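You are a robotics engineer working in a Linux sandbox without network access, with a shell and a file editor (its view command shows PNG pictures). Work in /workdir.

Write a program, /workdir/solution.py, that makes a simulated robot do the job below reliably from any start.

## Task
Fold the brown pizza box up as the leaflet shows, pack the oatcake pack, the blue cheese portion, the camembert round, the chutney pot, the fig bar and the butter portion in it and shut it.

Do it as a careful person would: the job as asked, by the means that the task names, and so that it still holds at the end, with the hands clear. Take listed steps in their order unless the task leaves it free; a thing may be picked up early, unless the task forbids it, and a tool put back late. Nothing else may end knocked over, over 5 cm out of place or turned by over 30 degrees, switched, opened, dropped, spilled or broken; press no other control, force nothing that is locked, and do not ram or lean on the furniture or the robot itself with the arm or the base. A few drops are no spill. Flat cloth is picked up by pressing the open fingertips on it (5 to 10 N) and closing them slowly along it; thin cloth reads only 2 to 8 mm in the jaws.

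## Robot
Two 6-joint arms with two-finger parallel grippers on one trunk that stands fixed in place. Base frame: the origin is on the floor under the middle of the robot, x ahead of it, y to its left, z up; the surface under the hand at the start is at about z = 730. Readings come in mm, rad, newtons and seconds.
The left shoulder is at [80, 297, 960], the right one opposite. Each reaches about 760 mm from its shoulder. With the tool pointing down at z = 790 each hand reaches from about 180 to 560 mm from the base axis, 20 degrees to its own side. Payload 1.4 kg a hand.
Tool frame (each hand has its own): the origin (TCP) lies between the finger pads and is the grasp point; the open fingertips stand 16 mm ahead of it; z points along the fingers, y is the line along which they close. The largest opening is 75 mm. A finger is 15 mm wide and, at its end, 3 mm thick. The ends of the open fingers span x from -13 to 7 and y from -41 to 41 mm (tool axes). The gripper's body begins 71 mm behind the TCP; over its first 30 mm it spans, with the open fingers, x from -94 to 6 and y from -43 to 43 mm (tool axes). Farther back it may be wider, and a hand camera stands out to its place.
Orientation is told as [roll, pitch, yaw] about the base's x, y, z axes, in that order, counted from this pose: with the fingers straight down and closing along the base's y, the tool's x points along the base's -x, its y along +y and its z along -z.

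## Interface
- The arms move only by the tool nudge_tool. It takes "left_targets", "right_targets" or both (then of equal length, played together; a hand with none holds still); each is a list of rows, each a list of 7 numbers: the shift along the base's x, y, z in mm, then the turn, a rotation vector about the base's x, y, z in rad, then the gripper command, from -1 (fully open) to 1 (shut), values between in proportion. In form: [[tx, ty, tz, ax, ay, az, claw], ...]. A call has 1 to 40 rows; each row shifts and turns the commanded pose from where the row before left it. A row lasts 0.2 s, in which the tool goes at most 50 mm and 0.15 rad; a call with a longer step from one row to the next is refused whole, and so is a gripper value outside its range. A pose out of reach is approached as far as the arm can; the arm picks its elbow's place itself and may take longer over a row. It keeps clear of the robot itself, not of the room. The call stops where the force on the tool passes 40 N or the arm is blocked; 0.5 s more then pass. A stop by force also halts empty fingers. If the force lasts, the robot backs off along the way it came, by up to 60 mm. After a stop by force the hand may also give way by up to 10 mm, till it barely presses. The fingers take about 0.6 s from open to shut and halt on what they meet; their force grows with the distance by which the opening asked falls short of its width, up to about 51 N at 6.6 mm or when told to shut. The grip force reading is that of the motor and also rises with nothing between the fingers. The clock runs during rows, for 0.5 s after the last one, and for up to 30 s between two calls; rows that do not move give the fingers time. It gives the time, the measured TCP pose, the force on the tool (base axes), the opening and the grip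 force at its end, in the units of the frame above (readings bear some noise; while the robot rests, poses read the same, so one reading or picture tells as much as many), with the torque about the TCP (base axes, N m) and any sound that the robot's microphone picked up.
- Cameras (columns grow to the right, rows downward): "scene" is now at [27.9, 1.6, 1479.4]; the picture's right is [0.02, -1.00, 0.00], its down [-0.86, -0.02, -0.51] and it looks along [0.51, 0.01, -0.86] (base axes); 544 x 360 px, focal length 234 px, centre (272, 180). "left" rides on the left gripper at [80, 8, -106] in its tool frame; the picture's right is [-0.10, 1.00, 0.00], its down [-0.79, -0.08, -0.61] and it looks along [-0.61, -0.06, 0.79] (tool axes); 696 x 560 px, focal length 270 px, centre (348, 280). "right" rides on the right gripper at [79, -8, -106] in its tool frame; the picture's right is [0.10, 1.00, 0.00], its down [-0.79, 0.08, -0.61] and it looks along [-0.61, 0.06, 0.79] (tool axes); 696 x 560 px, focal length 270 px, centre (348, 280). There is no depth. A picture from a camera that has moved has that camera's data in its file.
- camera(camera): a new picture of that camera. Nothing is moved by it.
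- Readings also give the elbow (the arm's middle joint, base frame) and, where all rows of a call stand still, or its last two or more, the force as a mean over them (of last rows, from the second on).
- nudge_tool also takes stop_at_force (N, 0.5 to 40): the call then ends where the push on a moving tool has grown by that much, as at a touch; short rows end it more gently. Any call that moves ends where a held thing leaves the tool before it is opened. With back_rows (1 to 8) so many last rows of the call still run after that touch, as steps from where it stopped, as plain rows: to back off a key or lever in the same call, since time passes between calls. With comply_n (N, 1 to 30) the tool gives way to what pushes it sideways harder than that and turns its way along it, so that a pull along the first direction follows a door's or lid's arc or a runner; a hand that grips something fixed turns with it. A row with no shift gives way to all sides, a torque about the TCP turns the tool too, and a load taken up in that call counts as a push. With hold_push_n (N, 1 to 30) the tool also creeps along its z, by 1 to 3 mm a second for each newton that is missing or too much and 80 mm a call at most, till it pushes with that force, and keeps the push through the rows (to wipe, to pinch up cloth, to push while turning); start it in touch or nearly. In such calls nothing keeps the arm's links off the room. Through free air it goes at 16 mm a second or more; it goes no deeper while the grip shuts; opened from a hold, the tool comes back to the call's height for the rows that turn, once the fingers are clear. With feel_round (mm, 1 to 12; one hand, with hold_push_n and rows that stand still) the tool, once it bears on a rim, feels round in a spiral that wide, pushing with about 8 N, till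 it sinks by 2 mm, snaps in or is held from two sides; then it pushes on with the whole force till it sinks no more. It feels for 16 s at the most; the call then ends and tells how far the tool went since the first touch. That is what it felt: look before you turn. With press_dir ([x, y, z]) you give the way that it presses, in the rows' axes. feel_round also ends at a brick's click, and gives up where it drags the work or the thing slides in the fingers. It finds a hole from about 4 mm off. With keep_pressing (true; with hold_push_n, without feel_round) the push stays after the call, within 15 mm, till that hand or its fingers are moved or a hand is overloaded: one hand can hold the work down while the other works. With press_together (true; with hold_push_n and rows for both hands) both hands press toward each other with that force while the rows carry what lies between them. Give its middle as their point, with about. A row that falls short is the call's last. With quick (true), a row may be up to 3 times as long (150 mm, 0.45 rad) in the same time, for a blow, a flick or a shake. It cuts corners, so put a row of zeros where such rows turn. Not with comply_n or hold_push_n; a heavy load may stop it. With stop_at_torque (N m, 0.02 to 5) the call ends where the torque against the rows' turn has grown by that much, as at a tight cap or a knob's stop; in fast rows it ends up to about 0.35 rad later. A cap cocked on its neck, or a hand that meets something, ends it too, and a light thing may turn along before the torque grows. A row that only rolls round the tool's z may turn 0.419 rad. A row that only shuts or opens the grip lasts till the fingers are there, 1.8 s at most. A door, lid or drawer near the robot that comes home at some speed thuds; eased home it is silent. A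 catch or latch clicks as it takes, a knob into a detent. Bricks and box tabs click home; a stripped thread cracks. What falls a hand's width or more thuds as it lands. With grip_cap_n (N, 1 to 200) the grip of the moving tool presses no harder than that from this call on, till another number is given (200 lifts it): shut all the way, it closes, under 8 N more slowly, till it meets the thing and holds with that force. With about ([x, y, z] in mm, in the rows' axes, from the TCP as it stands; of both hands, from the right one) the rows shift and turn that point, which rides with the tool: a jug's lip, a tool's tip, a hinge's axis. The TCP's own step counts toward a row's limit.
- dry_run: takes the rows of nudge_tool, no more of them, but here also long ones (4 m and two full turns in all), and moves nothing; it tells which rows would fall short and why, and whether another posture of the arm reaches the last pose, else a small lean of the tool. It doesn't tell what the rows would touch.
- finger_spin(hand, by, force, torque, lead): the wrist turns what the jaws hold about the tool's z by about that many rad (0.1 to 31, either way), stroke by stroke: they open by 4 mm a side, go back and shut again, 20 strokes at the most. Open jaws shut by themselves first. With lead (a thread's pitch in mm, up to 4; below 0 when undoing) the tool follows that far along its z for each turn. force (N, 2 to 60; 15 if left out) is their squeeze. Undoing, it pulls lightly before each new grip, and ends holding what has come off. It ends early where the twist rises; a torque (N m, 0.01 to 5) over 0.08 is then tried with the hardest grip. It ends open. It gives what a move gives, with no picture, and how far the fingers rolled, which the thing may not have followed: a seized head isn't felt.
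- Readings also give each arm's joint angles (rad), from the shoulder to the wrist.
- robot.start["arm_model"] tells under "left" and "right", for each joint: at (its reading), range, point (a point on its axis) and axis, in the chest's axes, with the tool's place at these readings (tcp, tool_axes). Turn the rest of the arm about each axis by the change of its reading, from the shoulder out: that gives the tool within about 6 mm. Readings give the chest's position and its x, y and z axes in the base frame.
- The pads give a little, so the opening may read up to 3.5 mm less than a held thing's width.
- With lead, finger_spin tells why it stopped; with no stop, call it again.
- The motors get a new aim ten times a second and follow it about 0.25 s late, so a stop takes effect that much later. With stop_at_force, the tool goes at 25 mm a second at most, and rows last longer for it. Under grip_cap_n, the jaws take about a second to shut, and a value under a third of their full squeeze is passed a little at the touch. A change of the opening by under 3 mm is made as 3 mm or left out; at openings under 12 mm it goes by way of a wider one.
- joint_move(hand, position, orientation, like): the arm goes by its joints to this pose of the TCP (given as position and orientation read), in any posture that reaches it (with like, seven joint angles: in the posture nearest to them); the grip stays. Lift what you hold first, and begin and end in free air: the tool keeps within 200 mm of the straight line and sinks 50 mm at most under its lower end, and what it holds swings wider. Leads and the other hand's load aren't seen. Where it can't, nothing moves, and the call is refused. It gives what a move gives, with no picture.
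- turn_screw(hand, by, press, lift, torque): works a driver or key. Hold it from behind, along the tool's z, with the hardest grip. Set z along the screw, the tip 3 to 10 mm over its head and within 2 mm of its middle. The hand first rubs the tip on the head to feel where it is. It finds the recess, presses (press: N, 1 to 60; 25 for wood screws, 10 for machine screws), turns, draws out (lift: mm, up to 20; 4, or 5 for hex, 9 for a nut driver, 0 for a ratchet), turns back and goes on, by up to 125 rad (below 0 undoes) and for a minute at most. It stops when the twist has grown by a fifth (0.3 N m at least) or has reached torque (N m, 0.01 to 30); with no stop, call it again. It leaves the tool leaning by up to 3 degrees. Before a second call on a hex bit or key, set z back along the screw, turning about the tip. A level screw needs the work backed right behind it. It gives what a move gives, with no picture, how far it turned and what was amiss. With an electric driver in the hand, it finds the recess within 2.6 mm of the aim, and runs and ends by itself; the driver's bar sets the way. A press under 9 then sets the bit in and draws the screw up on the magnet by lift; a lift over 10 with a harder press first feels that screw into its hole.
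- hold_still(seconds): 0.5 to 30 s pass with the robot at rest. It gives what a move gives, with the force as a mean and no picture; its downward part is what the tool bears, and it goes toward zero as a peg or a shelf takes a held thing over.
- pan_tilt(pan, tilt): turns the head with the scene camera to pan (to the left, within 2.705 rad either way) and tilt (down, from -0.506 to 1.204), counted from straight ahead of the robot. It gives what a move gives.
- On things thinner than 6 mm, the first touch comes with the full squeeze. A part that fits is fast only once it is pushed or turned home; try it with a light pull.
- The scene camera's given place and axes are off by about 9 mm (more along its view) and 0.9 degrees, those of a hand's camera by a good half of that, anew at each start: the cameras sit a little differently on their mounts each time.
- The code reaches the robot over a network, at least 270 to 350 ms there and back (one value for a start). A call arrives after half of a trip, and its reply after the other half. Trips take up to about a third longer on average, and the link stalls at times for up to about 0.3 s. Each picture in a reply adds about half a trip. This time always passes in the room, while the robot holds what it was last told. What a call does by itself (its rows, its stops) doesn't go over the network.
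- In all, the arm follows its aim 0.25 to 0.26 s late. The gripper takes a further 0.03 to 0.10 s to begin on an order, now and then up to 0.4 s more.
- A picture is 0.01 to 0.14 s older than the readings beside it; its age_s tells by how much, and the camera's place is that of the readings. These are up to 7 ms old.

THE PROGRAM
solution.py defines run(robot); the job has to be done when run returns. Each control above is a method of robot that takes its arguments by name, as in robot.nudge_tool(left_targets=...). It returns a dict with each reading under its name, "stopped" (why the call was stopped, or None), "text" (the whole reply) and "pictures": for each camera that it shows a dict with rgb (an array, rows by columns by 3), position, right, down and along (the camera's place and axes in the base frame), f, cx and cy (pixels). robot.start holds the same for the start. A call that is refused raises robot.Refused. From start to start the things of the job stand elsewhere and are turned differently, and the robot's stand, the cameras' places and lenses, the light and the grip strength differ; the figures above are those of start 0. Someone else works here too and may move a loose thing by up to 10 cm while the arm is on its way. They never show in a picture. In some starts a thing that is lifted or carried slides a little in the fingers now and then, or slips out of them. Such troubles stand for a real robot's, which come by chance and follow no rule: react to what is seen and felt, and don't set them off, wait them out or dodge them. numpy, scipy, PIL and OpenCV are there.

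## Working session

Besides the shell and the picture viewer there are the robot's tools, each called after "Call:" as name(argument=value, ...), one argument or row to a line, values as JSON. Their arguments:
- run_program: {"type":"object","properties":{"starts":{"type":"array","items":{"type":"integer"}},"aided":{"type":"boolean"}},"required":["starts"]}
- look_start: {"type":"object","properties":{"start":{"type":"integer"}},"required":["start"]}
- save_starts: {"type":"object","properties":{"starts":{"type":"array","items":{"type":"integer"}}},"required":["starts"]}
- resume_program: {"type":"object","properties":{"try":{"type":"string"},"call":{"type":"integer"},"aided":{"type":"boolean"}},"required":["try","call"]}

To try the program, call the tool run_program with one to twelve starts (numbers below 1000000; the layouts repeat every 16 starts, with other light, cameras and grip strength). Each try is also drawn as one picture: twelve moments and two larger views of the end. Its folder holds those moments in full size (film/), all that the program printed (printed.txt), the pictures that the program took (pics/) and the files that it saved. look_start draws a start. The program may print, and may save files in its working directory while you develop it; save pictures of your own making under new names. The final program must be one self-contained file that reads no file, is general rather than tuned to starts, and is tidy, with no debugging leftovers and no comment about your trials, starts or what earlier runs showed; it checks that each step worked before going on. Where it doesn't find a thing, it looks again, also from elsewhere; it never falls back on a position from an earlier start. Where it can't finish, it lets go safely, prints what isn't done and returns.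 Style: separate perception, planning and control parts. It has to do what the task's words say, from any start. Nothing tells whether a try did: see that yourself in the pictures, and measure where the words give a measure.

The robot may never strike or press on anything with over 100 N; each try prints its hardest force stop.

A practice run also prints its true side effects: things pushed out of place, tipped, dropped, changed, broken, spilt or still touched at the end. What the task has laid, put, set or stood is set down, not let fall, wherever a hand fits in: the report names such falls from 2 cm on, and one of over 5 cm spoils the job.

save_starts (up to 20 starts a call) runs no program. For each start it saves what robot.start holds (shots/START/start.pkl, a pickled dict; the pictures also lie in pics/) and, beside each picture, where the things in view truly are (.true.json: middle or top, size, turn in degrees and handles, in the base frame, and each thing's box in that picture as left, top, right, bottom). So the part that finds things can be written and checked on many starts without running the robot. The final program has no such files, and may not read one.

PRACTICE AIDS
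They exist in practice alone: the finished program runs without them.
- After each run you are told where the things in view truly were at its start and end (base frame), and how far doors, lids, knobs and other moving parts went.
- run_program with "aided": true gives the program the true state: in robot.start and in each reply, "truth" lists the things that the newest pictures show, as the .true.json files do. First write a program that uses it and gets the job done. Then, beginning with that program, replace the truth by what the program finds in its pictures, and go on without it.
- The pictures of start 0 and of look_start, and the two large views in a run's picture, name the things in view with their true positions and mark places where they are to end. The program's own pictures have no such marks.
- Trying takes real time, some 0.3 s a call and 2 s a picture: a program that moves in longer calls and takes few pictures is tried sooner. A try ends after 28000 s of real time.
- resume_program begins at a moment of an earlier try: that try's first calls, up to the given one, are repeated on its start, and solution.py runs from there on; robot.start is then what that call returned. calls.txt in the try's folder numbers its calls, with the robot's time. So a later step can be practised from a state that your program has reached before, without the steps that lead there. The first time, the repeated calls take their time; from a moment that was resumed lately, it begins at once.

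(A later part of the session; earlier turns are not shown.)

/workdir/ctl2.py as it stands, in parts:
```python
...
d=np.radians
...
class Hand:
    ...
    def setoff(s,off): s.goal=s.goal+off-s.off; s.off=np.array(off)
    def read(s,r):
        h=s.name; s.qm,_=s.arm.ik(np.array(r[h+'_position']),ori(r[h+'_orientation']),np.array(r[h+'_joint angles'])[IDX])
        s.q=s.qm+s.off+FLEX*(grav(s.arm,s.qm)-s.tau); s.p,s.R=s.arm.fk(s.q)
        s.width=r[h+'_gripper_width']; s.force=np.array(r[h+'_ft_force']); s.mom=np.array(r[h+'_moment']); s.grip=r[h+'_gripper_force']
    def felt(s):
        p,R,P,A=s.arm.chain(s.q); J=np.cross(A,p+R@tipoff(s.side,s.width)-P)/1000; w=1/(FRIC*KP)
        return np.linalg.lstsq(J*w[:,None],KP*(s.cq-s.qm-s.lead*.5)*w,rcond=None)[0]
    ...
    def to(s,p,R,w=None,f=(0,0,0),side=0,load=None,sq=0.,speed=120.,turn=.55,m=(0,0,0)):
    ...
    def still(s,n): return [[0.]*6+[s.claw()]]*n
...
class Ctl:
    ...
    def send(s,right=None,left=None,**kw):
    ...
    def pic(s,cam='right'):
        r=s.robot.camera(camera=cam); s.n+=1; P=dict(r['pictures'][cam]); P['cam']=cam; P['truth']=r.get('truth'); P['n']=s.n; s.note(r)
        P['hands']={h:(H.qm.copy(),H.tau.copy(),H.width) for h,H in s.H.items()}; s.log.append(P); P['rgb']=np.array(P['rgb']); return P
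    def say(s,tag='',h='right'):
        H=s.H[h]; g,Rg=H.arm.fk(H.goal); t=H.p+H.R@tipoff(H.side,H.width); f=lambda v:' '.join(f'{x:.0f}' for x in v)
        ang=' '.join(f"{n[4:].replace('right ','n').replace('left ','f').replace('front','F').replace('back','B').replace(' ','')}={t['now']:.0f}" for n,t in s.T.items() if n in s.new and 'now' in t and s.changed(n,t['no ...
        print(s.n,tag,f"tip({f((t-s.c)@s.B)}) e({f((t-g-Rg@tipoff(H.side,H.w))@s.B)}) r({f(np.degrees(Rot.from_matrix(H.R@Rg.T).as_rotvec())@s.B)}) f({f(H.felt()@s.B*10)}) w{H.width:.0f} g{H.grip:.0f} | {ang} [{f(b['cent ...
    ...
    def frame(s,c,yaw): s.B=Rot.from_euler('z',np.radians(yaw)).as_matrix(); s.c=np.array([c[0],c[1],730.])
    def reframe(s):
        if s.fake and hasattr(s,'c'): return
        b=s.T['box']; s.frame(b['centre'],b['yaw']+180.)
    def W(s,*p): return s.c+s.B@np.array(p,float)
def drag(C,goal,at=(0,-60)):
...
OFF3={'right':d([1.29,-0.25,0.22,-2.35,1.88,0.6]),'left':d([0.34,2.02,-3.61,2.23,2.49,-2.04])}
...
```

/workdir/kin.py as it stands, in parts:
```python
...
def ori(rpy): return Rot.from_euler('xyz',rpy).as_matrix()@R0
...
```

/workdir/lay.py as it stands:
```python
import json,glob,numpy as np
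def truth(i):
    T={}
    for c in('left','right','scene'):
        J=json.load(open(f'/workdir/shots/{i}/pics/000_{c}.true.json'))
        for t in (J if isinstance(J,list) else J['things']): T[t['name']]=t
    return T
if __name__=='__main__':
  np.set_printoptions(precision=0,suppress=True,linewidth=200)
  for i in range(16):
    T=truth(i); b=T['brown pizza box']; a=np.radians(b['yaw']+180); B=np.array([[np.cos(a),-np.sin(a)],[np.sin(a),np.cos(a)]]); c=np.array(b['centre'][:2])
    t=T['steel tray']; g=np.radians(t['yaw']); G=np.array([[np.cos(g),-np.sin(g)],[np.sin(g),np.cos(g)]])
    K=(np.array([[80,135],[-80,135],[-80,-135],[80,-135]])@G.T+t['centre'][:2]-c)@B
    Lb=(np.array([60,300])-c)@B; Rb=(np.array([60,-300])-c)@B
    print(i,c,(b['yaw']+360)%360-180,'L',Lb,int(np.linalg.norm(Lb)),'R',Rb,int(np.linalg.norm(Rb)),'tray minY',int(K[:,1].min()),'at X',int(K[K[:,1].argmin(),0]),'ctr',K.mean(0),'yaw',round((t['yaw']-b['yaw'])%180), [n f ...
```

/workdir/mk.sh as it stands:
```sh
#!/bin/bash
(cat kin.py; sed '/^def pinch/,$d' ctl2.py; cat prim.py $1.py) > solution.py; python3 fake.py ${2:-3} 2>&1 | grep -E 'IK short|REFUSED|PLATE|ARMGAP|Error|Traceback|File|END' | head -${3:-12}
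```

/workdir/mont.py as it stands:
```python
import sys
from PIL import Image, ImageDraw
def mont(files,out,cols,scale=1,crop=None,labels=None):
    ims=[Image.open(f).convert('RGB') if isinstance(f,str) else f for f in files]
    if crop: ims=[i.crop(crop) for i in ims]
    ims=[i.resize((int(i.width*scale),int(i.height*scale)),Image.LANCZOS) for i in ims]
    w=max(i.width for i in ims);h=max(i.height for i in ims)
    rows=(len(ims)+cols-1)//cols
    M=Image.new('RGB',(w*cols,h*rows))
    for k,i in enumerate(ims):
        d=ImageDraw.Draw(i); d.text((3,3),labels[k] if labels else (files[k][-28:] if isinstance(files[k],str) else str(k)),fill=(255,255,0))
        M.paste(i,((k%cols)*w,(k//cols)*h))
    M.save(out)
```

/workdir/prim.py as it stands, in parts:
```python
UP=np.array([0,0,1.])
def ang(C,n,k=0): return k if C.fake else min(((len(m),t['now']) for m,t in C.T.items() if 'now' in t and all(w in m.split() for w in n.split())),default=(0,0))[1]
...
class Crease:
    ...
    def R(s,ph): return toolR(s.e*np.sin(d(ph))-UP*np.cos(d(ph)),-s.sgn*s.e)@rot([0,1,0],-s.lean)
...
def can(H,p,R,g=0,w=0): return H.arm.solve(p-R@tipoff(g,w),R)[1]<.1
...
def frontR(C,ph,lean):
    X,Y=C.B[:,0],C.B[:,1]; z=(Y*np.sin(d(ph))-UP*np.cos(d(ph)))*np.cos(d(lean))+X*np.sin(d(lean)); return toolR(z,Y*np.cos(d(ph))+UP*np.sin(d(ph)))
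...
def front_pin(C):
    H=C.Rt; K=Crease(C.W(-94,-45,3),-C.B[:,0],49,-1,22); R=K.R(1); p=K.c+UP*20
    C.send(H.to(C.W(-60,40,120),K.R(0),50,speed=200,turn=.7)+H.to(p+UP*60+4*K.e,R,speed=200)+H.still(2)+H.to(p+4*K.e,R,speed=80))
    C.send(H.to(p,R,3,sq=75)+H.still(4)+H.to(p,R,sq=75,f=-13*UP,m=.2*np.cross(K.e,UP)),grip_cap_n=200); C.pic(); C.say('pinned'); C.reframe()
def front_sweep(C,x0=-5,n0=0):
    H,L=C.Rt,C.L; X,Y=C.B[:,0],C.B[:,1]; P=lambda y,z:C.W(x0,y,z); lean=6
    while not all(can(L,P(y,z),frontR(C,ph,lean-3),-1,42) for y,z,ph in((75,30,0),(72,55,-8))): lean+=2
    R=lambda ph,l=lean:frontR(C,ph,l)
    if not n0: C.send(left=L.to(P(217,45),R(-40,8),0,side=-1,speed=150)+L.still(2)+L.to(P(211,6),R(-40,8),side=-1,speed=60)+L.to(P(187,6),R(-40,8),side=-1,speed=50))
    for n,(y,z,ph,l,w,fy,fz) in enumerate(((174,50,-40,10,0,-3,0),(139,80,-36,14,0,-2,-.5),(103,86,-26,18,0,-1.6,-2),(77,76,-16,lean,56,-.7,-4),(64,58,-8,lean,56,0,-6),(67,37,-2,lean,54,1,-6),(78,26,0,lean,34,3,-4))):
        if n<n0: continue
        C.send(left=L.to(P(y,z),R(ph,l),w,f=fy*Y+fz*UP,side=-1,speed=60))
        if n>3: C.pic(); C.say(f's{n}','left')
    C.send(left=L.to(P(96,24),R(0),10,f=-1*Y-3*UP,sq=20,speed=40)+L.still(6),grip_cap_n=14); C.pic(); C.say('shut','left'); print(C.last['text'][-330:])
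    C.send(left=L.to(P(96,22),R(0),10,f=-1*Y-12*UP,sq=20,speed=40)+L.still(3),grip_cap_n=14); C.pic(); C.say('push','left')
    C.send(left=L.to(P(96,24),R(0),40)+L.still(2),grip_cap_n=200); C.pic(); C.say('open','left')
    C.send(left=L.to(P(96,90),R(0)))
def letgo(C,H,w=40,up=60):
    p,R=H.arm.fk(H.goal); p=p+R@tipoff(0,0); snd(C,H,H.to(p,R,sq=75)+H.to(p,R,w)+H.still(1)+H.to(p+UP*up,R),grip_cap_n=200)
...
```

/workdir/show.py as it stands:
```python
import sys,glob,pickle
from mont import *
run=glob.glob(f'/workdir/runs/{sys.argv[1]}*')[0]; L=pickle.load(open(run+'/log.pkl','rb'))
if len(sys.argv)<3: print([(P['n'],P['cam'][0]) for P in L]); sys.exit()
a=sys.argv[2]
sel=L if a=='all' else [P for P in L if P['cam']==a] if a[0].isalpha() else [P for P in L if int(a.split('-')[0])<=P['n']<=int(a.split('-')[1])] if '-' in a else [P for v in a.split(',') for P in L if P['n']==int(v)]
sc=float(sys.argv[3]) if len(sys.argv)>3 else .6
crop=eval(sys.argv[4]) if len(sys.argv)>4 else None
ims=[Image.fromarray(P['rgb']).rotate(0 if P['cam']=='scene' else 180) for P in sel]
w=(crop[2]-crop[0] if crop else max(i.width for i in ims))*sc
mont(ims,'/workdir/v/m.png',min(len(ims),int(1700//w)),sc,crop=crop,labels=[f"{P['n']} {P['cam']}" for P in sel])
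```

```bash
cd /workdir; ls runs | tail -14; ls v | head -50; cat runs/043_start3/printed.txt | tail -20; cat runs/041_start3/printed.txt | tail -22; cat fake.py
```

```text
030_start3
031_start3
032_start3
033_start3
034_start3
035_start3
036_start3
037_start3
038_start3
039_start3
040_start3
041_start3
042_start3
043_start3
m.png
m2.png
top.png
111 s4 tip(-9 65 56) e(-4 1 -2) r(-0 1 -1) f(3 -1 -71) w56 g0 | innerwall=43 walltop=47 nBear=84 nside=90 Fwall=90 nFear=90 fFear=96 [390 -217 -1 t0]
113 s5 tip(-10 71 31) e(-5 4 -6) r(1 2 -0) f(4 8 -66) w53 g0 | walltop=97 Fwall=88 fFear=90 [390 -217 -1 t0]
115 s6 tip(-9 76 29) e(-4 -2 3) r(-1 1 -0) f(9 34 -55) w35 g2 |  [390 -217 -1 t0]
117 shut tip(-9 91 31) e(-4 -5 7) r(-1 1 -0) f(10 -15 -46) w18 g9 | innerwall=56 [390 -217 -1 t0]
per_force: 52.9
right_joint angles: [0.021, 0.279, 0.0, 2.463, 0.436, 1.161, -1.506]
right_elbow: [153.0, -298.1, 1214.2]
left joints allow a turn about the tool's z of: [0.524, -1.047]
chest position: [-0.3, 0.2, 959.8]
chest axes: [[1.0, 0.0, 0.0002], [0.0, 1.0, -0.0002], [-0.0002, 0.0002, 1.0]]
head pan, tilt: [-0.152, 1.091]
119 push tip(-10 90 29) e(-5 -6 7) r(-1 1 -0) f(7 -11 -157) w17 g14 | innerwall=62 [390 -217 -1 t0]
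121 open tip(-4 88 33) e(1 -8 9) r(-2 -0 0) f(7 7 -13) w40 g0 | innerwall=45 walltop=82 Fwall=85 [390 -217 -1 t0]
124 let go tip(-88 -46 83) e(2 -2 0) r(0 -1 -0) f(-7 0 34) w40 g0 | innerwall=32 walltop=56 nside=78 Fwall=50 nFear=84 fFear=85 [393 -217 -2 t0]
132 dragged tip(5 29 60) e(2 -2 -3) r(-0 -1 -0) f(-2 -4 39) w75 g0 | walltop=55 Fwall=42 fFear=84 fBear=83 fside=87 [411 -137 -2 t0]
133 check tip(5 29 60) e(2 -2 -3) r(-0 -1 -0) f(-2 -4 39) w75 g0 |  [411 -137 -2 t0]
lean 4
73 earfB closed tip(97 -140 20) e(2 -2 -3) r(-0 -1 0) f(-6 1 8) w3 g17 | fside=87 Fwall=-1 nFear=84 [394 -185 -1 t0]
75 earfB top tip(75 -56 22) e(0 4 -3) r(0 0 -0) f(1 -12 13) w3 g18 | fside=86 fBear=149 fFear=-12 Fwall=-1 nFear=84 [394 -185 -1 t0]
77 earfB up tip(56 -98 71) e(2 1 -0) r(-0 -1 0) f(-1 -1 27) w28 g0 | fside=86 fBear=84 Fwall=-1 nBear=85 nFear=84 [394 -185 -2 t0]
lean 4
78 earfF closed tip(95 140 23) e(-0 3 -0) r(0 -0 -0) f(-4 -3 5) w2 g18 | fside=87 Fwall=-1 nside=77 nFear=84 [394 -185 -2 t0]
80 earfF top tip(75 65 25) e(0 6 0) r(1 -0 -1) f(-0 -8 -9) w3 g18 | fside=87 fBear=84 fFear=147 Fwall=-2 innerwall=1 nFear=84 [393 -185 -2 t0]
82 earfF up tip(55 99 71) e(1 -0 -0) r(0 -0 -1) f(-1 -1 20) w28 g0 | fside=87 fFear=83 Fwall=-2 nside=77 nFear=84 [393 -185 -2 t0]
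89 F lift rolled tip(-25 145 3) e(-0 7 -0) r(-0 -1 0) f(0 -59 -143) w49 g14 | fside=87 fFear=83 walltop=19 nside=77 innerwall=22 nFear=84 [394 -193 -1 t0]
92 F lift up tip(-22 145 69) e(3 8 1) r(2 -1 0) f(-6 -15 14) w75 g0 | fside=87 fFear=83 walltop=5 nside=77 innerwall=6 nFear=84 [394 -207 -1 t0]
94 F stick closed tip(-24 146 1) e(1 -1 -2) r(1 -1 -0) f(-1 -25 -160) w59 g15 | fside=87 fFear=83 walltop=5 nside=77 innerwall=6 nFear=84 [394 -205 -2 t0]
96 F stick roll 46 tip(-23 151 5) e(2 4 2) r(0 -1 -0) f(-7 3 -99) w43 g9 | fside=87 fFear=77 walltop=20 nside=77 innerwall=39 nFear=84 [394 -212 -1 t0]
99 F stick up tip(-21 155 68) e(4 7 0) r(2 -1 0) f(-6 -13 9) w68 g0 | fside=87 fFear=70 Fwall=-1 walltop=5 nside=77 innerwall=15 nFear=84 [394 -217 -1 t0]
102 pinned tip(-95 -48 22) e(-1 -3 -1) r(-0 0 -0) f(-12 4 -152) w2 g53 | fside=87 fBear=83 nside=90 nBear=84 nFear=84 [390 -217 -1 t0]
107 s2 tip(-8 103 85) e(-3 -0 -1) r(-0 0 -1) f(4 -17 -30) w0 g41 | fFear=84 Fwall=66 walltop=19 nside=90 innerwall=32 nBear=84 nFear=88 [390 -217 -1 t0]
109 s3 tip(-7 74 78) e(-2 -3 2) r(-1 0 -1) f(3 -7 -59) w56 g0 | fFear=91 Fwall=90 walltop=18 nside=90 innerwall=30 nBear=84 nFear=90 [390 -217 -1 t0]
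111 s4 tip(-8 65 52) e(-3 1 -6) r(0 1 -1) f(0 5 -80) w56 g1 | fFear=96 Fwall=90 walltop=51 nside=90 innerwall=47 nBear=84 nFear=90 [390 -217 -1 t0]
113 s5 tip(-12 73 13) e(-7 6 -24) r(1 2 0) f(-8 30 -48) w53 g2 | fFear=90 Fwall=90 walltop=97 nside=90 innerwall=60 nBear=84 nFear=90 [390 -217 -1 t0]
115 s6 tip(-13 74 5) e(-8 0 -21) r(1 1 -0) f(-4 41 -65) w40 g2 | fFear=90 Fwall=89 walltop=97 nside=91 innerwall=63 nBear=84 nFear=90 [390 -216 -1 t0]
117 shut tip(-14 96 5) e(-9 -0 -19) r(1 1 -0) f(1 -3 -69) w8 g53 | fFear=90 Fwall=90 walltop=70 nside=91 innerwall=110 nBear=84 nFear=90 [389 -214 -1 t0]
119 open tip(-5 99 21) e(-0 3 -3) r(1 0 -0) f(2 -0 15) w40 g0 | fFear=90 Fwall=90 walltop=70 nside=91 innerwall=109 nBear=84 nFear=90 [389 -214 -1 t0]
121 up tip(1 93 95) e(6 -3 5) r(-1 -1 0) f(-4 4 -19) w40 g0 | fFear=90 Fwall=90 walltop=70 nside=91 innerwall=108 nBear=84 nFear=90 [389 -214 -1 t0]
"""ideal kinematic stand-in for the robot: catches crashes and unreachable poses"""
import sys,runpy,os,numpy as np
from kin import *
from lay import truth
class Fake:
    class Refused(Exception): pass
    def __init__(s,i):
        s.start=start(i); s.T=list(truth(i).values()); s.start['truth']=s.T; s.r={k:v for k,v in s.start.items() if k!='pictures'}
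        s.A={h:Arm(s.start,h) for h in('left','right')}; s.p={h:np.array(s.r[h+'_position']) for h in s.A}; s.R={h:ori(s.r[h+'_orientation']) for h in s.A}; s.q={h:np.array(s.r[h+'_joint angles'])[IDX] for h in s.A}; s.t=0; s.n=0; s.said=0
    def nudge_tool(s,left_targets=None,right_targets=None,**kw):
        s.n+=1
        for h,rows in(('left',left_targets),('right',right_targets)):
            if rows is None: continue
            assert 1<=len(rows)<=40
            for r in rows:
                if np.linalg.norm(r[:3])>50 or np.linalg.norm(r[3:6])>.15 or abs(r[6])>1: print('REFUSED',s.n,h,np.round(r,2))
                s.p[h]=s.p[h]+r[:3]; s.R[h]=Rot.from_rotvec(r[3:6]).as_matrix()@s.R[h]; s.q[h],e=s.A[h].ik(s.p[h],s.R[h],s.q[h])
                S=spheres(s.A[h],s.q[h])[12:]; g=(np.hypot(np.maximum(S[:,0]-135,0),np.maximum(abs(S[:,2]-845)-45,0))-S[:,3]).min()
                if g<15 and s.said!=s.n: print('PLATE',s.n,h,round(g)); s.said=s.n
            n=len(rows); s.r[h+'_position']=list(s.p[h]); s.r[h+'_orientation']=list(rpy(s.R[h])); s.r[h+'_joint angles']=list(np.insert(s.q[h],2,0)); s.r[h+'_gripper_width']=(1-rows[-1][6])*37.5
        g=gap(*[spheres(s.A[h],s.q[h],s.r[h+'_gripper_width']) for h in s.A])
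        if g<15: print('ARMGAP',s.n,round(g))
        s.t+=n*.2+.8; s.r['time_s']=s.t
        return dict(s.r,stopped=None,pictures={})
    def hold_still(s,seconds): s.n+=1; return dict(s.r,stopped=None,pictures={})
    def pan_tilt(s,**k): s.n+=1; return dict(s.r,stopped=None,pictures=s.start['pictures'])
    def camera(s,camera): s.n+=1; return dict(pictures=s.start['pictures'],truth=s.T)
if __name__=='__main__':
    os.makedirs('/tmp/fake',exist_ok=True); os.chdir('/tmp/fake'); F=Fake(int(sys.argv[1])); runpy.run_path('/workdir/solution.py')['run'](F); print('END',F.n,F.t)
```

View /workdir/start0/pics/000_scene.png

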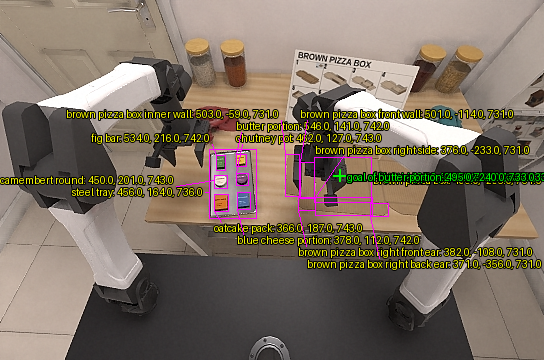

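```bash
cd /workdir; python3 - <<'E'
s=open('prim.py').read()
a=s.index("    C.send(left=L.to(P(96,24),R(0),10,f=-1*Y-3*UP"); b=s.index("def letgo")
s=s[:a]+'''    C.send(left=L.to(P(96,26),R(0),8,f=-1*Y-2*UP,sq=75,speed=40)+L.still(6),grip_cap_n=200); C.pic(); C.say('shut','left')
    for cap,N in((16,14),(10,20)):
        C.send(left=L.to(P(96,22),R(0),8,f=-1*Y-N*UP,sq=75,speed=40)+L.still(4),grip_cap_n=cap); C.pic(); C.say(f'push {cap} {N}','left')
    C.send(left=L.to(P(96,20),R(0),sq=75)+L.to(P(96,24),R(0),40)+L.still(2),grip_cap_n=200); C.pic(); C.say('open','left')
    C.send(left=L.to(P(96,90),R(0)))
    if ang(C,'wall top')<84:
        C.send(left=L.to(P(93,70),R(0),0)+L.still(2)+L.to(P(93,54),R(0),speed=50)+L.to(P(93,52),R(0),f=-14*UP)+L.still(3)); C.pic(); C.say('press','left')
        C.send(left=L.to(P(93,56),R(0))+L.to(P(96,90),R(0))); C.pic(); C.say('off','left')
'''+s[b:]
open('prim.py','w').write(s)
E
./mk.sh e29 3
```

```text
END 106 182.79999999999998
```

Call:
resume_program(
  try="041_start3",
  call=108,
  aided=true,
)

```text
start 3: the program ran to its end; ended at 352 s after 32 calls; force stops 0; side effects: none; picture: runs/044_start3/film.png
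truly, at the start (base frame, mm): brown pizza box middle [419.0, -136.0, 731.0], turned -179.0 degrees; oatcake pack middle [337.0, 185.0, 743.0], turned -85.0 degrees; brown pizza box inside top [419.0, -138.0, 733.0], turned -179.0 degrees; blue cheese portion middle [343.0, 109.0, 742.0], turned -85.0 degrees; camembert round middle [422.0, 192.0, 743.0], turned -85.0 degrees; chutney pot middle [428.0, 117.0, 743.0], turned -85.0 degrees; fig bar middle [506.0, 200.0, 742.0], turned -85.0 degrees; butter portion middle [513.0, 124.0, 742.0], turned -85.0 degrees; brown pizza box right front ear middle [297.0, -14.0, 731.0], turned to -0.0 degrees (shut 90.0, open 0.0); brown pizza box right side middle [300.0, -139.0, 731.0], turned to 0.0 degrees (shut 90.0, open 0.0); brown pizza box front wall middle [415.0, -12.0, 731.0], turned to -0.0 degrees (shut 90.0, open 0.0); brown pizza box wall top middle [415.0, 15.0, 731.0], turned to -0.0 degrees (shut 90.0, open 0.0); brown pizza box inner wall middle [414.0, 43.0, 731.0], turned to 0.0 degrees (shut 90.0, open 0.0); brown pizza box right back ear middle [303.0, -262.0, 731.0], turned to 0.0 degrees (shut 90.0, open 0.0); steel tray middle [425.0, 154.0, 736.0], turned -85.0 degrees; brown pizza box left front ear middle [534.0, -8.0, 731.0], turned to -0.0 degrees (shut 90.0, open 0.0)
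truly, at the end (base frame, mm): brown pizza box middle [412.0, -135.0, 731.0], turned 178.0 degrees; oatcake pack middle [337.0, 185.0, 743.0], turned -85.0 degrees; brown pizza box inside top [412.0, -137.0, 733.0], turned 178.0 degrees; blue cheese portion middle [343.0, 109.0, 742.0], turned -85.0 degrees; camembert round middle [422.0, 192.0, 743.0], turned -85.0 degrees; chutney pot middle [428.0, 117.0, 743.0], turned -85.0 degrees; fig bar middle [506.0, 200.0, 742.0], turned -85.0 degrees; butter portion middle [513.0, 124.0, 742.0], turned -85.0 degrees; brown pizza box inner wall middle [416.0, -15.0, 788.0], turned to 40.8 degrees (shut 90.0, open 0.0); brown pizza box front wall middle [416.0, -17.0, 747.0], turned to 40.0 degrees (shut 90.0, open 0.0); brown pizza box left front ear middle [481.0, -38.0, 757.0], turned to 83.2 degrees (shut 90.0, open 0.0); brown pizza box right front ear middle [344.0, -34.0, 762.0], turned to 83.7 degrees (shut 90.0, open 0.0); brown pizza box wall top middle [416.0, 1.0, 767.0], turned to 51.9 degrees (shut 90.0, open 0.0); brown pizza box left side middle [507.0, -138.0, 756.0], turned to 87.3 degrees (shut 90.0, open 0.0); brown pizza box right side middle [313.0, -132.0, 756.0], turned to 77.1 degrees (shut 90.0, open 0.0); brown pizza box left back ear middle [477.0, -236.0, 757.0], turned to 83.0 degrees (shut 90.0, open 0.0)
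truly, parts that move: brown pizza box right front ear turns from 90 (shut) to 0 (open) degrees: -0 at the start, -0 to 90.1 on the way, 83.7 at the end; brown pizza box right side turns from 90 (shut) to 0 (open) degrees: 0 at the start, 0 to 90.6 on the way, 77.1 at the end; brown pizza box front wall turns from 90 (shut) to 0 (open) degrees: -0 at the start, -0 to 90.5 on the way, 40 at the end; brown pizza box wall top turns from 90 (shut) to 0 (open) degrees: -0 at the start, -0 to 97.1 on the way, 51.9 at the end; brown pizza box inner wall turns from 90 (shut) to 0 (open) degrees: 0 at the start, 0 to 72.5 on the way, 40.8 at the end; brown pizza box right back ear turns from 90 (shut) to 0 (open) degrees: 0 at the start, 0 to 83.8 on the way, 83.8 at the end; brown pizza box left front ear turns from 90 (shut) to 0 (open) degrees: -0 at the start, -0 to 96 on the way, 83.2 at the end; brown pizza box back wall turns from 90 (shut) to 0 (open) degrees: 0.1 at the start, 0 to 0.2 on the way, 0 at the end
111 s4 tip(-9 65 56) e(-4 1 -2) r(-0 1 -1) f(3 -1 -71) w56 g1 | innerwall=43 walltop=47 nBear=84 nside=90 Fwall=90 nFear=90 fFear=96 [390 -217 -1 t0]
113 s5 tip(-11 72 30) e(-6 5 -7) r(1 2 -0) f(4 8 -62) w53 g1 | walltop=96 Fwall=88 fside=90 [390 -217 -1 t0]
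115 s6 tip(-9 76 29) e(-4 -2 3) r(-1 1 -0) f(8 36 -51) w35 g2 | innerwall=44 [390 -217 -1 t0]
117 shut tip(-9 91 29) e(-4 -5 3) r(-1 1 -0) f(8 -12 -23) w16 g53 | innerwall=72 walltop=89 Fwall=90 [390 -217 -1 t0]
119 push 16 14 tip(-9 89 27) e(-4 -7 5) r(-1 1 -0) f(8 -11 -176) w16 g18 |  [390 -217 -1 t0]
121 push 10 20 tip(-10 90 26) e(-5 -6 4) r(-1 1 -0) f(3 -6 -217) w16 g12 | innerwall=70 walltop=91 [390 -217 -1 t0]
123 open tip(-4 91 30) e(1 -5 6) r(-2 -0 0) f(0 11 10) w40 g0 | innerwall=56 walltop=79 Fwall=86 fFear=89 [390 -217 -1 t0]
126 press tip(-7 94 50) e(-2 1 -2) r(1 0 -0) f(3 -2 -166) w0 g40 | innerwall=53 walltop=69 Fwall=47 nFear=88 fFear=88 [390 -217 -1 t0]
128 off tip(-2 94 92) e(3 -2 2) r(-1 -1 0) f(-8 11 14) w0 g41 | innerwall=42 walltop=53 Fwall=50 fFear=85 [390 -217 -1 t0]
130 let go tip(-84 -45 84) e(7 -0 1) r(0 -2 0) f(-12 -2 32) w40 g0 | nside=78 nFear=84 [392 -217 -2 t0]
139 dragged tip(7 39 60) e(2 -3 -3) r(-0 -0 -0) f(-2 -1 27) w75 g0 | Fwall=40 fFear=83 fside=87 fBear=83 [412 -135 -2 t0]
140 check tip(7 39 60) e(2 -3 -3) r(-0 -0 -0) f(-2 -1 27) w75 g0 |  [412 -135 -2 t0]
```

```bash
cd /workdir
cat > e30.py <<'E'
def run(robot):
    C=Ctl(robot,('041',120)); H=C.Rt; L=C.L
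    if C.fake:
        H.setoff(OFF3['right']); L.setoff(OFF3['left']); C.frame((389,-214),-1); front_pin(C)
    C.pic(); C.reframe(); P=lambda y,z:C.W(-5,y,z); Y=C.B[:,1]; lean=6
    while not all(can(L,P(y,z),frontR(C,ph,lean-3),-1,42) for y,z,ph in((75,30,0),(72,55,-8))): lean+=2
    R=frontR(C,0,lean); C.pic('left'); C.say('start','left')
    C.send(left=L.to(P(96,70),R,36)+L.still(2)+L.to(P(96,34),R,speed=60)+L.to(P(96,34),R,9,sq=20)+L.still(4),grip_cap_n=12); C.pic(); C.say('gripped','left')
    C.send(left=L.to(P(96,28),R,9,f=-16*UP,sq=20,speed=40)+L.still(4),grip_cap_n=12); C.pic(); C.say('push','left')
    C.send(left=L.to(P(96,26),R,sq=20)+L.to(P(96,30),R,36)+L.still(2),grip_cap_n=200); C.pic(); C.say('open','left')
    C.send(left=L.to(P(96,80),R)); C.pic('left')
    if ang(C,'wall top')<84:
        C.send(left=L.to(P(93,70),R,0)+L.still(2)+L.to(P(93,54),R,speed=50)+L.to(P(93,52),R,f=-16*UP)+L.still(3)); C.pic(); C.say('press','left')
        C.send(left=L.to(P(93,56),R)+L.to(P(96,90),R)); C.pic(); C.say('off','left')
    letgo(C,H); C.pic(); C.say('let go'); C.send(left=L.to(C.W(30,330,150),frontR(C,-20,10),speed=200))
    C.send(H.to(C.W(0,0,110),ori(d([0,0,0])),speed=200)); drag(C,np.array([412,-135.]),at=(0,0)); C.pic(); C.say('check')
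E
./mk.sh e30 3
```

```text
END 26 42.400000000000006
```

Call:
resume_program(
  try="041_start3",
  call=120,
  aided=true,
)

```text
start 3: the program ran to its end; ended at 360 s after 25 calls; force stops 0; side effects: none; picture: runs/045_start3/film.png
truly, at the start (base frame, mm): brown pizza box middle [419.0, -136.0, 731.0], turned -179.0 degrees; oatcake pack middle [337.0, 185.0, 743.0], turned -85.0 degrees; brown pizza box inside top [419.0, -138.0, 733.0], turned -179.0 degrees; blue cheese portion middle [343.0, 109.0, 742.0], turned -85.0 degrees; camembert round middle [422.0, 192.0, 743.0], turned -85.0 degrees; chutney pot middle [428.0, 117.0, 743.0], turned -85.0 degrees; fig bar middle [506.0, 200.0, 742.0], turned -85.0 degrees; butter portion middle [513.0, 124.0, 742.0], turned -85.0 degrees; brown pizza box right front ear middle [297.0, -14.0, 731.0], turned to -0.0 degrees (shut 90.0, open 0.0); brown pizza box right side middle [300.0, -139.0, 731.0], turned to 0.0 degrees (shut 90.0, open 0.0); brown pizza box front wall middle [415.0, -12.0, 731.0], turned to -0.0 degrees (shut 90.0, open 0.0); brown pizza box wall top middle [415.0, 15.0, 731.0], turned to -0.0 degrees (shut 90.0, open 0.0); brown pizza box inner wall middle [414.0, 43.0, 731.0], turned to 0.0 degrees (shut 90.0, open 0.0); brown pizza box right back ear middle [303.0, -262.0, 731.0], turned to 0.0 degrees (shut 90.0, open 0.0); steel tray middle [425.0, 154.0, 736.0], turned -85.0 degrees; brown pizza box left front ear middle [534.0, -8.0, 731.0], turned to -0.0 degrees (shut 90.0, open 0.0)
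truly, at the end (base frame, mm): brown pizza box middle [412.0, -136.0, 731.0], turned 179.0 degrees; oatcake pack middle [337.0, 185.0, 743.0], turned -85.0 degrees; brown pizza box inside top [412.0, -138.0, 733.0], turned 179.0 degrees; blue cheese portion middle [343.0, 109.0, 742.0], turned -85.0 degrees; camembert round middle [422.0, 192.0, 743.0], turned -85.0 degrees; chutney pot middle [428.0, 117.0, 743.0], turned -85.0 degrees; fig bar middle [506.0, 200.0, 742.0], turned -85.0 degrees; butter portion middle [513.0, 124.0, 742.0], turned -85.0 degrees; brown pizza box inner wall middle [414.0, -25.0, 783.0], turned to 61.3 degrees (shut 90.0, open 0.0); brown pizza box front wall middle [415.0, -20.0, 749.0], turned to 45.4 degrees (shut 90.0, open 0.0); brown pizza box right front ear middle [344.0, -34.0, 761.0], turned to 81.3 degrees (shut 90.0, open 0.0); brown pizza box left front ear middle [480.0, -39.0, 757.0], turned to 84.4 degrees (shut 90.0, open 0.0); brown pizza box right side middle [313.0, -134.0, 756.0], turned to 80.2 degrees (shut 90.0, open 0.0); brown pizza box left side middle [507.0, -138.0, 756.0], turned to 87.5 degrees (shut 90.0, open 0.0); brown pizza box wall top middle [415.0, -3.0, 770.0], turned to 49.7 degrees (shut 90.0, open 0.0); brown pizza box right back ear middle [338.0, -233.0, 760.0], turned to 83.7 degrees (shut 90.0, open 0.0)
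truly, parts that move: brown pizza box right front ear turns from 90 (shut) to 0 (open) degrees: -0 at the start, -0 to 89.6 on the way, 81.3 at the end; brown pizza box right side turns from 90 (shut) to 0 (open) degrees: 0 at the start, 0 to 90.7 on the way, 80.2 at the end; brown pizza box front wall turns from 90 (shut) to 0 (open) degrees: -0 at the start, -0 to 90 on the way, 45.4 at the end; brown pizza box wall top turns from 90 (shut) to 0 (open) degrees: -0 at the start, -0 to 69.8 on the way, 49.7 at the end; brown pizza box inner wall turns from 90 (shut) to 0 (open) degrees: 0 at the start, 0 to 111.1 on the way, 61.3 at the end; brown pizza box right back ear turns from 90 (shut) to 0 (open) degrees: 0 at the start, 0 to 83.8 on the way, 83.7 at the end; brown pizza box left front ear turns from 90 (shut) to 0 (open) degrees: -0 at the start, -0 to 89.6 on the way, 84.4 at the end; brown pizza box back wall turns from 90 (shut) to 0 (open) degrees: 0.1 at the start, 0 to 0.1 on the way, 0 at the end
122 start tip(2 90 95) e(6 -3 5) r(-1 -1 0) f(-2 2 -24) w40 g0 | nBear=84 nside=91 walltop=70 innerwall=108 Fwall=90 nFear=90 fFear=90 fside=88 [389 -214 -1 t0]
124 gripped tip(-9 97 24) e(-4 1 -10) r(0 1 -0) f(2 5 20) w9 g20 | innerwall=111 [389 -214 -1 t0]
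126 push tip(-8 94 23) e(-3 -2 -5) r(-0 1 -1) f(7 4 -171) w9 g20 |  [389 -214 -1 t0]
128 open tip(-8 95 28) e(-3 -1 -2) r(-0 1 -0) f(2 5 19) w36 g0 | innerwall=109 [389 -214 -1 t0]
132 press tip(-9 93 50) e(-4 -0 -2) r(-0 1 -0) f(1 5 -158) w0 g41 | walltop=54 innerwall=68 Fwall=52 nFear=88 fFear=88 fside=90 [389 -214 -1 t0]
134 off tip(-5 94 90) e(-0 -2 0) r(-1 0 -0) f(5 -2 -33) w0 g41 | innerwall=65 fFear=86 fside=88 [389 -214 -1 t0]
136 let go tip(-84 -48 84) e(5 -0 1) r(0 -1 -0) f(-9 -2 32) w40 g0 | nside=82 walltop=50 innerwall=62 [391 -215 -1 t0]
144 dragged tip(4 28 59) e(2 -3 -4) r(0 -0 -0) f(-4 -4 42) w75 g0 | nside=80 Fwall=45 nFear=81 fBear=83 [412 -136 -1 t0]
145 check tip(4 28 59) e(2 -3 -4) r(0 -0 -0) f(-4 -4 42) w75 g0 |  [412 -136 -1 t0]
```

```bash
cd /workdir; python3 show.py 045; python3 show.py 045 121,122,124,130 1.0; python3 - <<'E'
import pickle
L=pickle.load(open('/workdir/runs/045_start3/log.pkl','rb'))
for t in L[0]['truth']: print({k:v for k,v in t.items() if k not in('box_px','handles')})
import json,glob
for t in json.load(open(glob.glob('/workdir/shots/3/pics/*right*.true.json')[0])) if glob.glob('/workdir/shots/3/pics/*right*.true.json') else []: print(t)
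E
```

```text
[(121, 'r'), (122, 'l'), (124, 'r'), (126, 'r'), (128, 'r'), (130, 'l'), (132, 'r'), (134, 'r'), (136, 'r'), (145, 'r')]
{'name': 'brown pizza box', 'centre': [389.0, -214.0, 731.0], 'size': [188.0, 198.0, 3.0], 'yaw': 179.0, 'tilt': 0, 'foot_top_z': [730.0, 733.0]}
{'name': 'brown pizza box inside', 'top': [389.0, -216.0, 733.0], 'size': [161.0, 161.0], 'yaw': 179.0}
{'name': 'camembert round', 'centre': [422.0, 192.0, 743.0], 'size': [44.0, 44.0, 18.0], 'yaw': -85.0, 'tilt': 0, 'foot_top_z': [734.0, 752.0]}
{'name': 'chutney pot', 'centre': [428.0, 117.0, 743.0], 'size': [42.0, 42.0, 18.0], 'yaw': -85.0, 'tilt': 0, 'foot_top_z': [734.0, 752.0]}
{'name': 'fig bar', 'centre': [506.0, 200.0, 742.0], 'size': [30.0, 55.0, 17.0], 'yaw': -85.0, 'tilt': 0, 'foot_top_z': [734.0, 751.0]}
{'name': 'butter portion', 'centre': [513.0, 124.0, 742.0], 'size': [34.0, 42.0, 16.0], 'yaw': -85.0, 'tilt': 0, 'foot_top_z': [734.0, 750.0]}
{'name': 'brown pizza box right back ear', 'centre': [322.0, -312.0, 756.0], 'moves': 'turns', 'axis': [0.01, 0.0, 1.0], 'pivot': [294.0, -309.0, 757.0], 'now': 83.8, 'shut_open': [90.0, 0.0]}
{'name': 'brown pizza box right side', 'centre': [295.0, -213.0, 756.0], 'moves': 'turns', 'axis': [0.01, 1.0, 0.0], 'pivot': [295.0, -213.0, 731.0], 'now': 90.7, 'shut_open': [90.0, 0.0]}
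{'name': 'brown pizza box wall top', 'centre': [390.0, -118.0, 782.0], 'moves': 'turns', 'axis': [1.0, -0.01, 0.0], 'pivot': [390.0, -115.0, 781.0], 'now': 69.7, 'shut_open': [90.0, 0.0]}
{'name': 'brown pizza box inner wall', 'centre': [390.0, -122.0, 759.0], 'moves': 'turns', 'axis': [1.0, -0.01, 0.0], 'pivot': [390.0, -121.0, 783.0], 'now': 108.4, 'shut_open': [90.0, 0.0]}
{'name': 'brown pizza box front wall', 'centre': [390.0, -115.0, 756.0], 'moves': 'turns', 'axis': [1.0, -0.01, 0.0], 'pivot': [390.0, -115.0, 732.0], 'now': 89.8, 'shut_open': [90.0, 0.0]}
{'name': 'brown pizza box right front ear', 'centre': [326.0, -118.0, 756.0], 'moves': 'turns', 'axis': [-0.01, 0.0, -1.0], 'pivot': [296.0, -118.0, 757.0], 'now': 89.6, 'shut_open': [90.0, 0.0]}
{'name': 'brown pizza box left front ear', 'centre': [456.0, -119.0, 757.0], 'moves': 'turns', 'axis': [0.03, 0.0, 1.0], 'pivot': [485.0, -120.0, 757.0], 'now': 89.6, 'shut_open': [90.0, 0.0]}
{'name': 'brown pizza box back wall', 'centre': [388.0, -338.0, 731.0], 'moves': 'turns', 'axis': [-1.0, 0.01, 0.0], 'pivot': [388.0, -313.0, 731.0], 'now': 0.1, 'shut_open': [90.0, 0.0]}
{'name': 'brown pizza box left side', 'centre': [484.0, -215.0, 756.0], 'moves': 'turns', 'axis': [-0.01, -1.0, 0.0], 'pivot': [483.0, -215.0, 732.0], 'now': 88.4, 'shut_open': [90.0, 0.0]}
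{'name': 'brown pizza box left back ear', 'centre': [455.0, -314.0, 757.0], 'moves': 'turns', 'axis': [-0.03, 0.0, -1.0], 'pivot': [483.0, -311.0, 757.0], 'now': 83.1, 'shut_open': [90.0, 0.0]}
time_s
things
```

View /workdir/v/m.png

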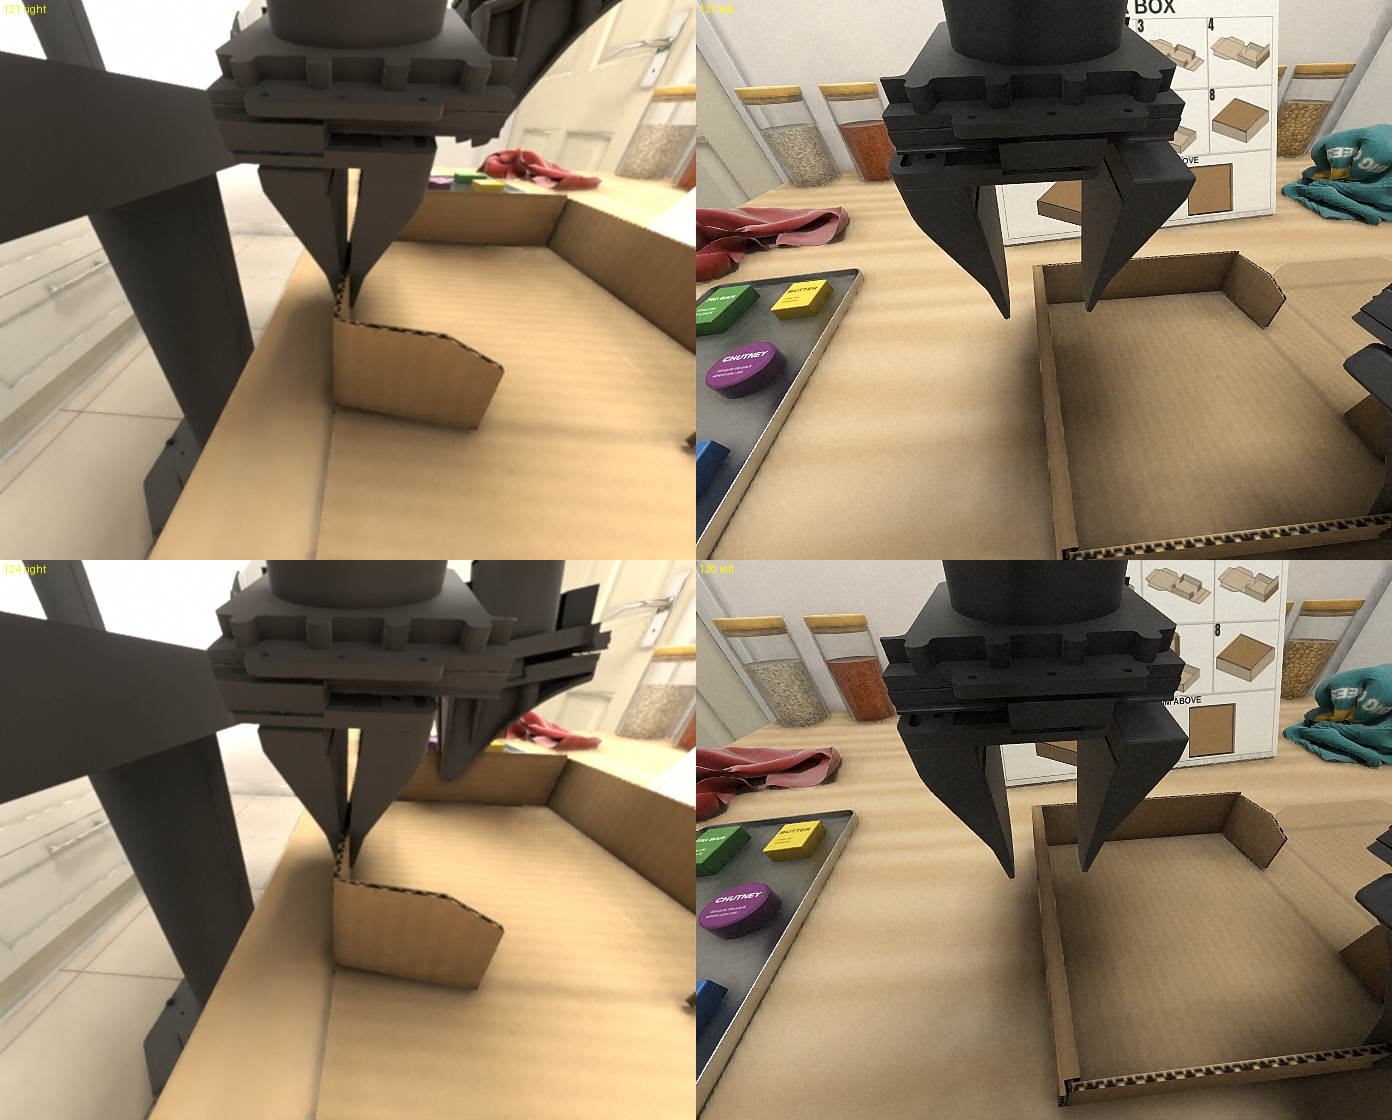

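```bash
cd /workdir; python3 show.py 045 121,124,128 3.5 "(380,170,620,290)"; cp v/m.png v/m2.png; cat rect.py | head -30; python3 show.py 041 | head -3;  python3 show.py 037 | head -3
```

```text
import numpy as np, cv2, pickle
from PIL import Image
from scipy.spatial.transform import Rotation as Rot
def camRt(P): 
    R=np.array([P['right'],P['down'],P['along']]); U,_,V=np.linalg.svd(R); return U@V,np.array(P['position'])
def proj(P,R,t,X):
    c=(X-t)@R.T; return np.stack([P['cx']+P['f']*c[...,0]/c[...,2],P['cy']+P['f']*c[...,1]/c[...,2]],-1),c[...,2]
def boxT(c,yaw):
    a=np.radians(yaw); return np.array([[np.cos(a),-np.sin(a),0],[np.sin(a),np.cos(a),0],[0,0,1]]),np.array([c[0],c[1],730.])
def rectify(P,R,t,B,s=2.5,X=(-165,165),Y=(-400,230),z=3):
    ys=np.arange(Y[1],Y[0],-1/s); xs=np.arange(X[1],X[0],-1/s)
    G=np.stack([np.repeat(xs[:,None],len(ys),1),np.repeat(ys[None],len(xs),0),np.full((len(xs),len(ys)),z)],-1)
    uv,d=proj(P,R,t,G@B[0].T+B[1]); uv[d<1]=-10
    return cv2.remap(P['rgb'],uv[...,0].astype('f4'),uv[...,1].astype('f4'),cv2.INTER_CUBIC)
[(53, 'r'), (55, 'r'), (58, 'r'), (63, 'r'), (65, 'r'), (68, 'r'), (70, 'r'), (75, 'r'), (77, 'r'), (80, 'r'), (82, 'r'), (89, 'r'), (92, 'r'), (96, 'r'), (99, 'r'), (102, 'r'), (107, 'r'), (109, 'r'), (111, 'r'), (113, 'r'), (115, 'r'), (117, 'r'), (119, 'r'), (121, 'r')]
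[(10, 'r'), (13, 'r'), (17, 'r'), (20, 'r'), (23, 'r'), (25, 'r'), (28, 'r'), (33, 'r'), (36, 'r'), (40, 'r'), (43, 'r'), (47, 'r'), (50, 'r'), (53, 'r'), (55, 'r'), (58, 'r'), (63, 'r'), (65, 'r'), (68, 'r'), (70, 'r'), (75, 'r'), (77, 'r'), (80, 'r'), (82, 'r')]
```

View /workdir/v/m2.png

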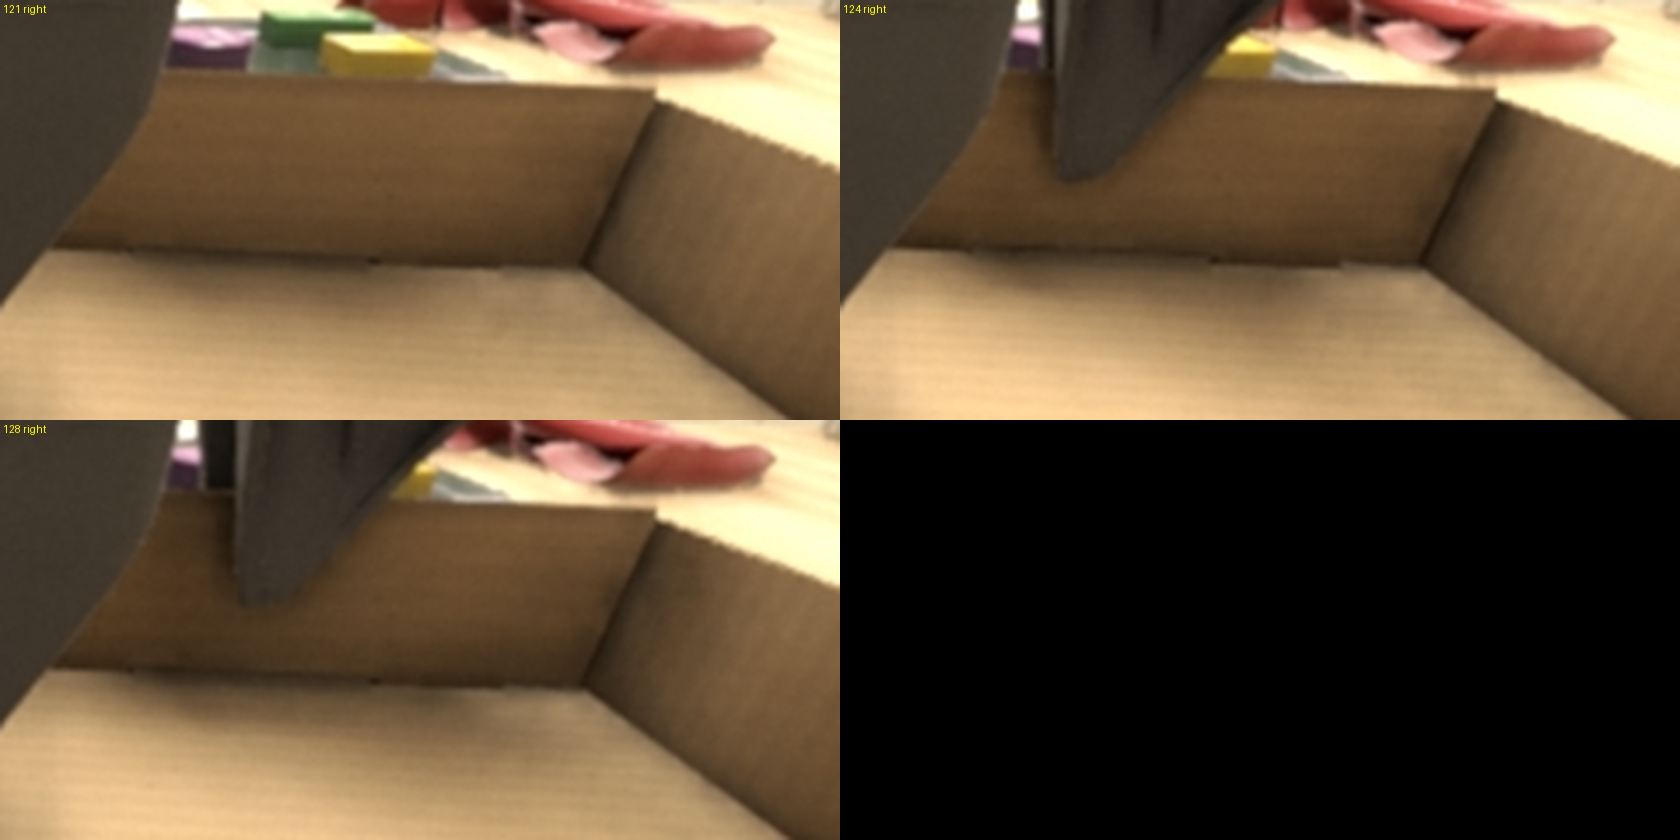

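```bash
cd /workdir; cat > e30.py <<'E'
def run(robot):
    C=Ctl(robot,('041',116)); H=C.Rt; L=C.L
    if C.fake:
        H.setoff(OFF3['right']); L.setoff(OFF3['left']); C.frame((389,-214),-1); front_pin(C)
    C.pic(); C.reframe(); P=lambda y,z:C.W(-5,y,z); Y=C.B[:,1]; lean=6
    while not all(can(L,P(y,z),frontR(C,ph,lean-3),-1,42) for y,z,ph in((75,30,0),(72,55,-8))): lean+=2
    R=frontR(C,0,lean)
    def st(t): C.pic(); a=[ang(C,n) for n in('front wall','wall top','inner wall')]; print(C.n,t,a,round(sum(a),1),'w',L.width,'g',L.grip,np.round(L.felt()))
    st('start'); L.sq=75
    for cap in(30,20,14,10,7,5,3,2):
        C.send(left=L.still(6),grip_cap_n=cap); st(cap)
        if ang(C,'wall top')>84: break
    C.send(left=L.to(P(96,10),R,sq=75)+L.to(P(96,14),R,36)+L.still(2),grip_cap_n=200); st('open')
    C.send(left=L.to(P(96,80),R)); st('up')
    if ang(C,'wall top')<84:
        C.send(left=L.to(P(96,34),R,speed=60)+L.to(P(96,34),R,9,sq=75)+L.still(8),grip_cap_n=5); st('gripped 5')
        for cap in(5,7,9):
            C.send(left=L.to(P(96,24),R,9,f=-14*UP,sq=75,speed=40)+L.still(4),grip_cap_n=cap); st(f'push {cap}')
        C.send(left=L.to(P(96,14),R,sq=75)+L.to(P(96,20),R,36)+L.still(2),grip_cap_n=200); st('open')
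        C.send(left=L.to(P(96,80),R)); st('up')
E
./mk.sh e30 3
```

```text
END 37 43.59999999999999
```

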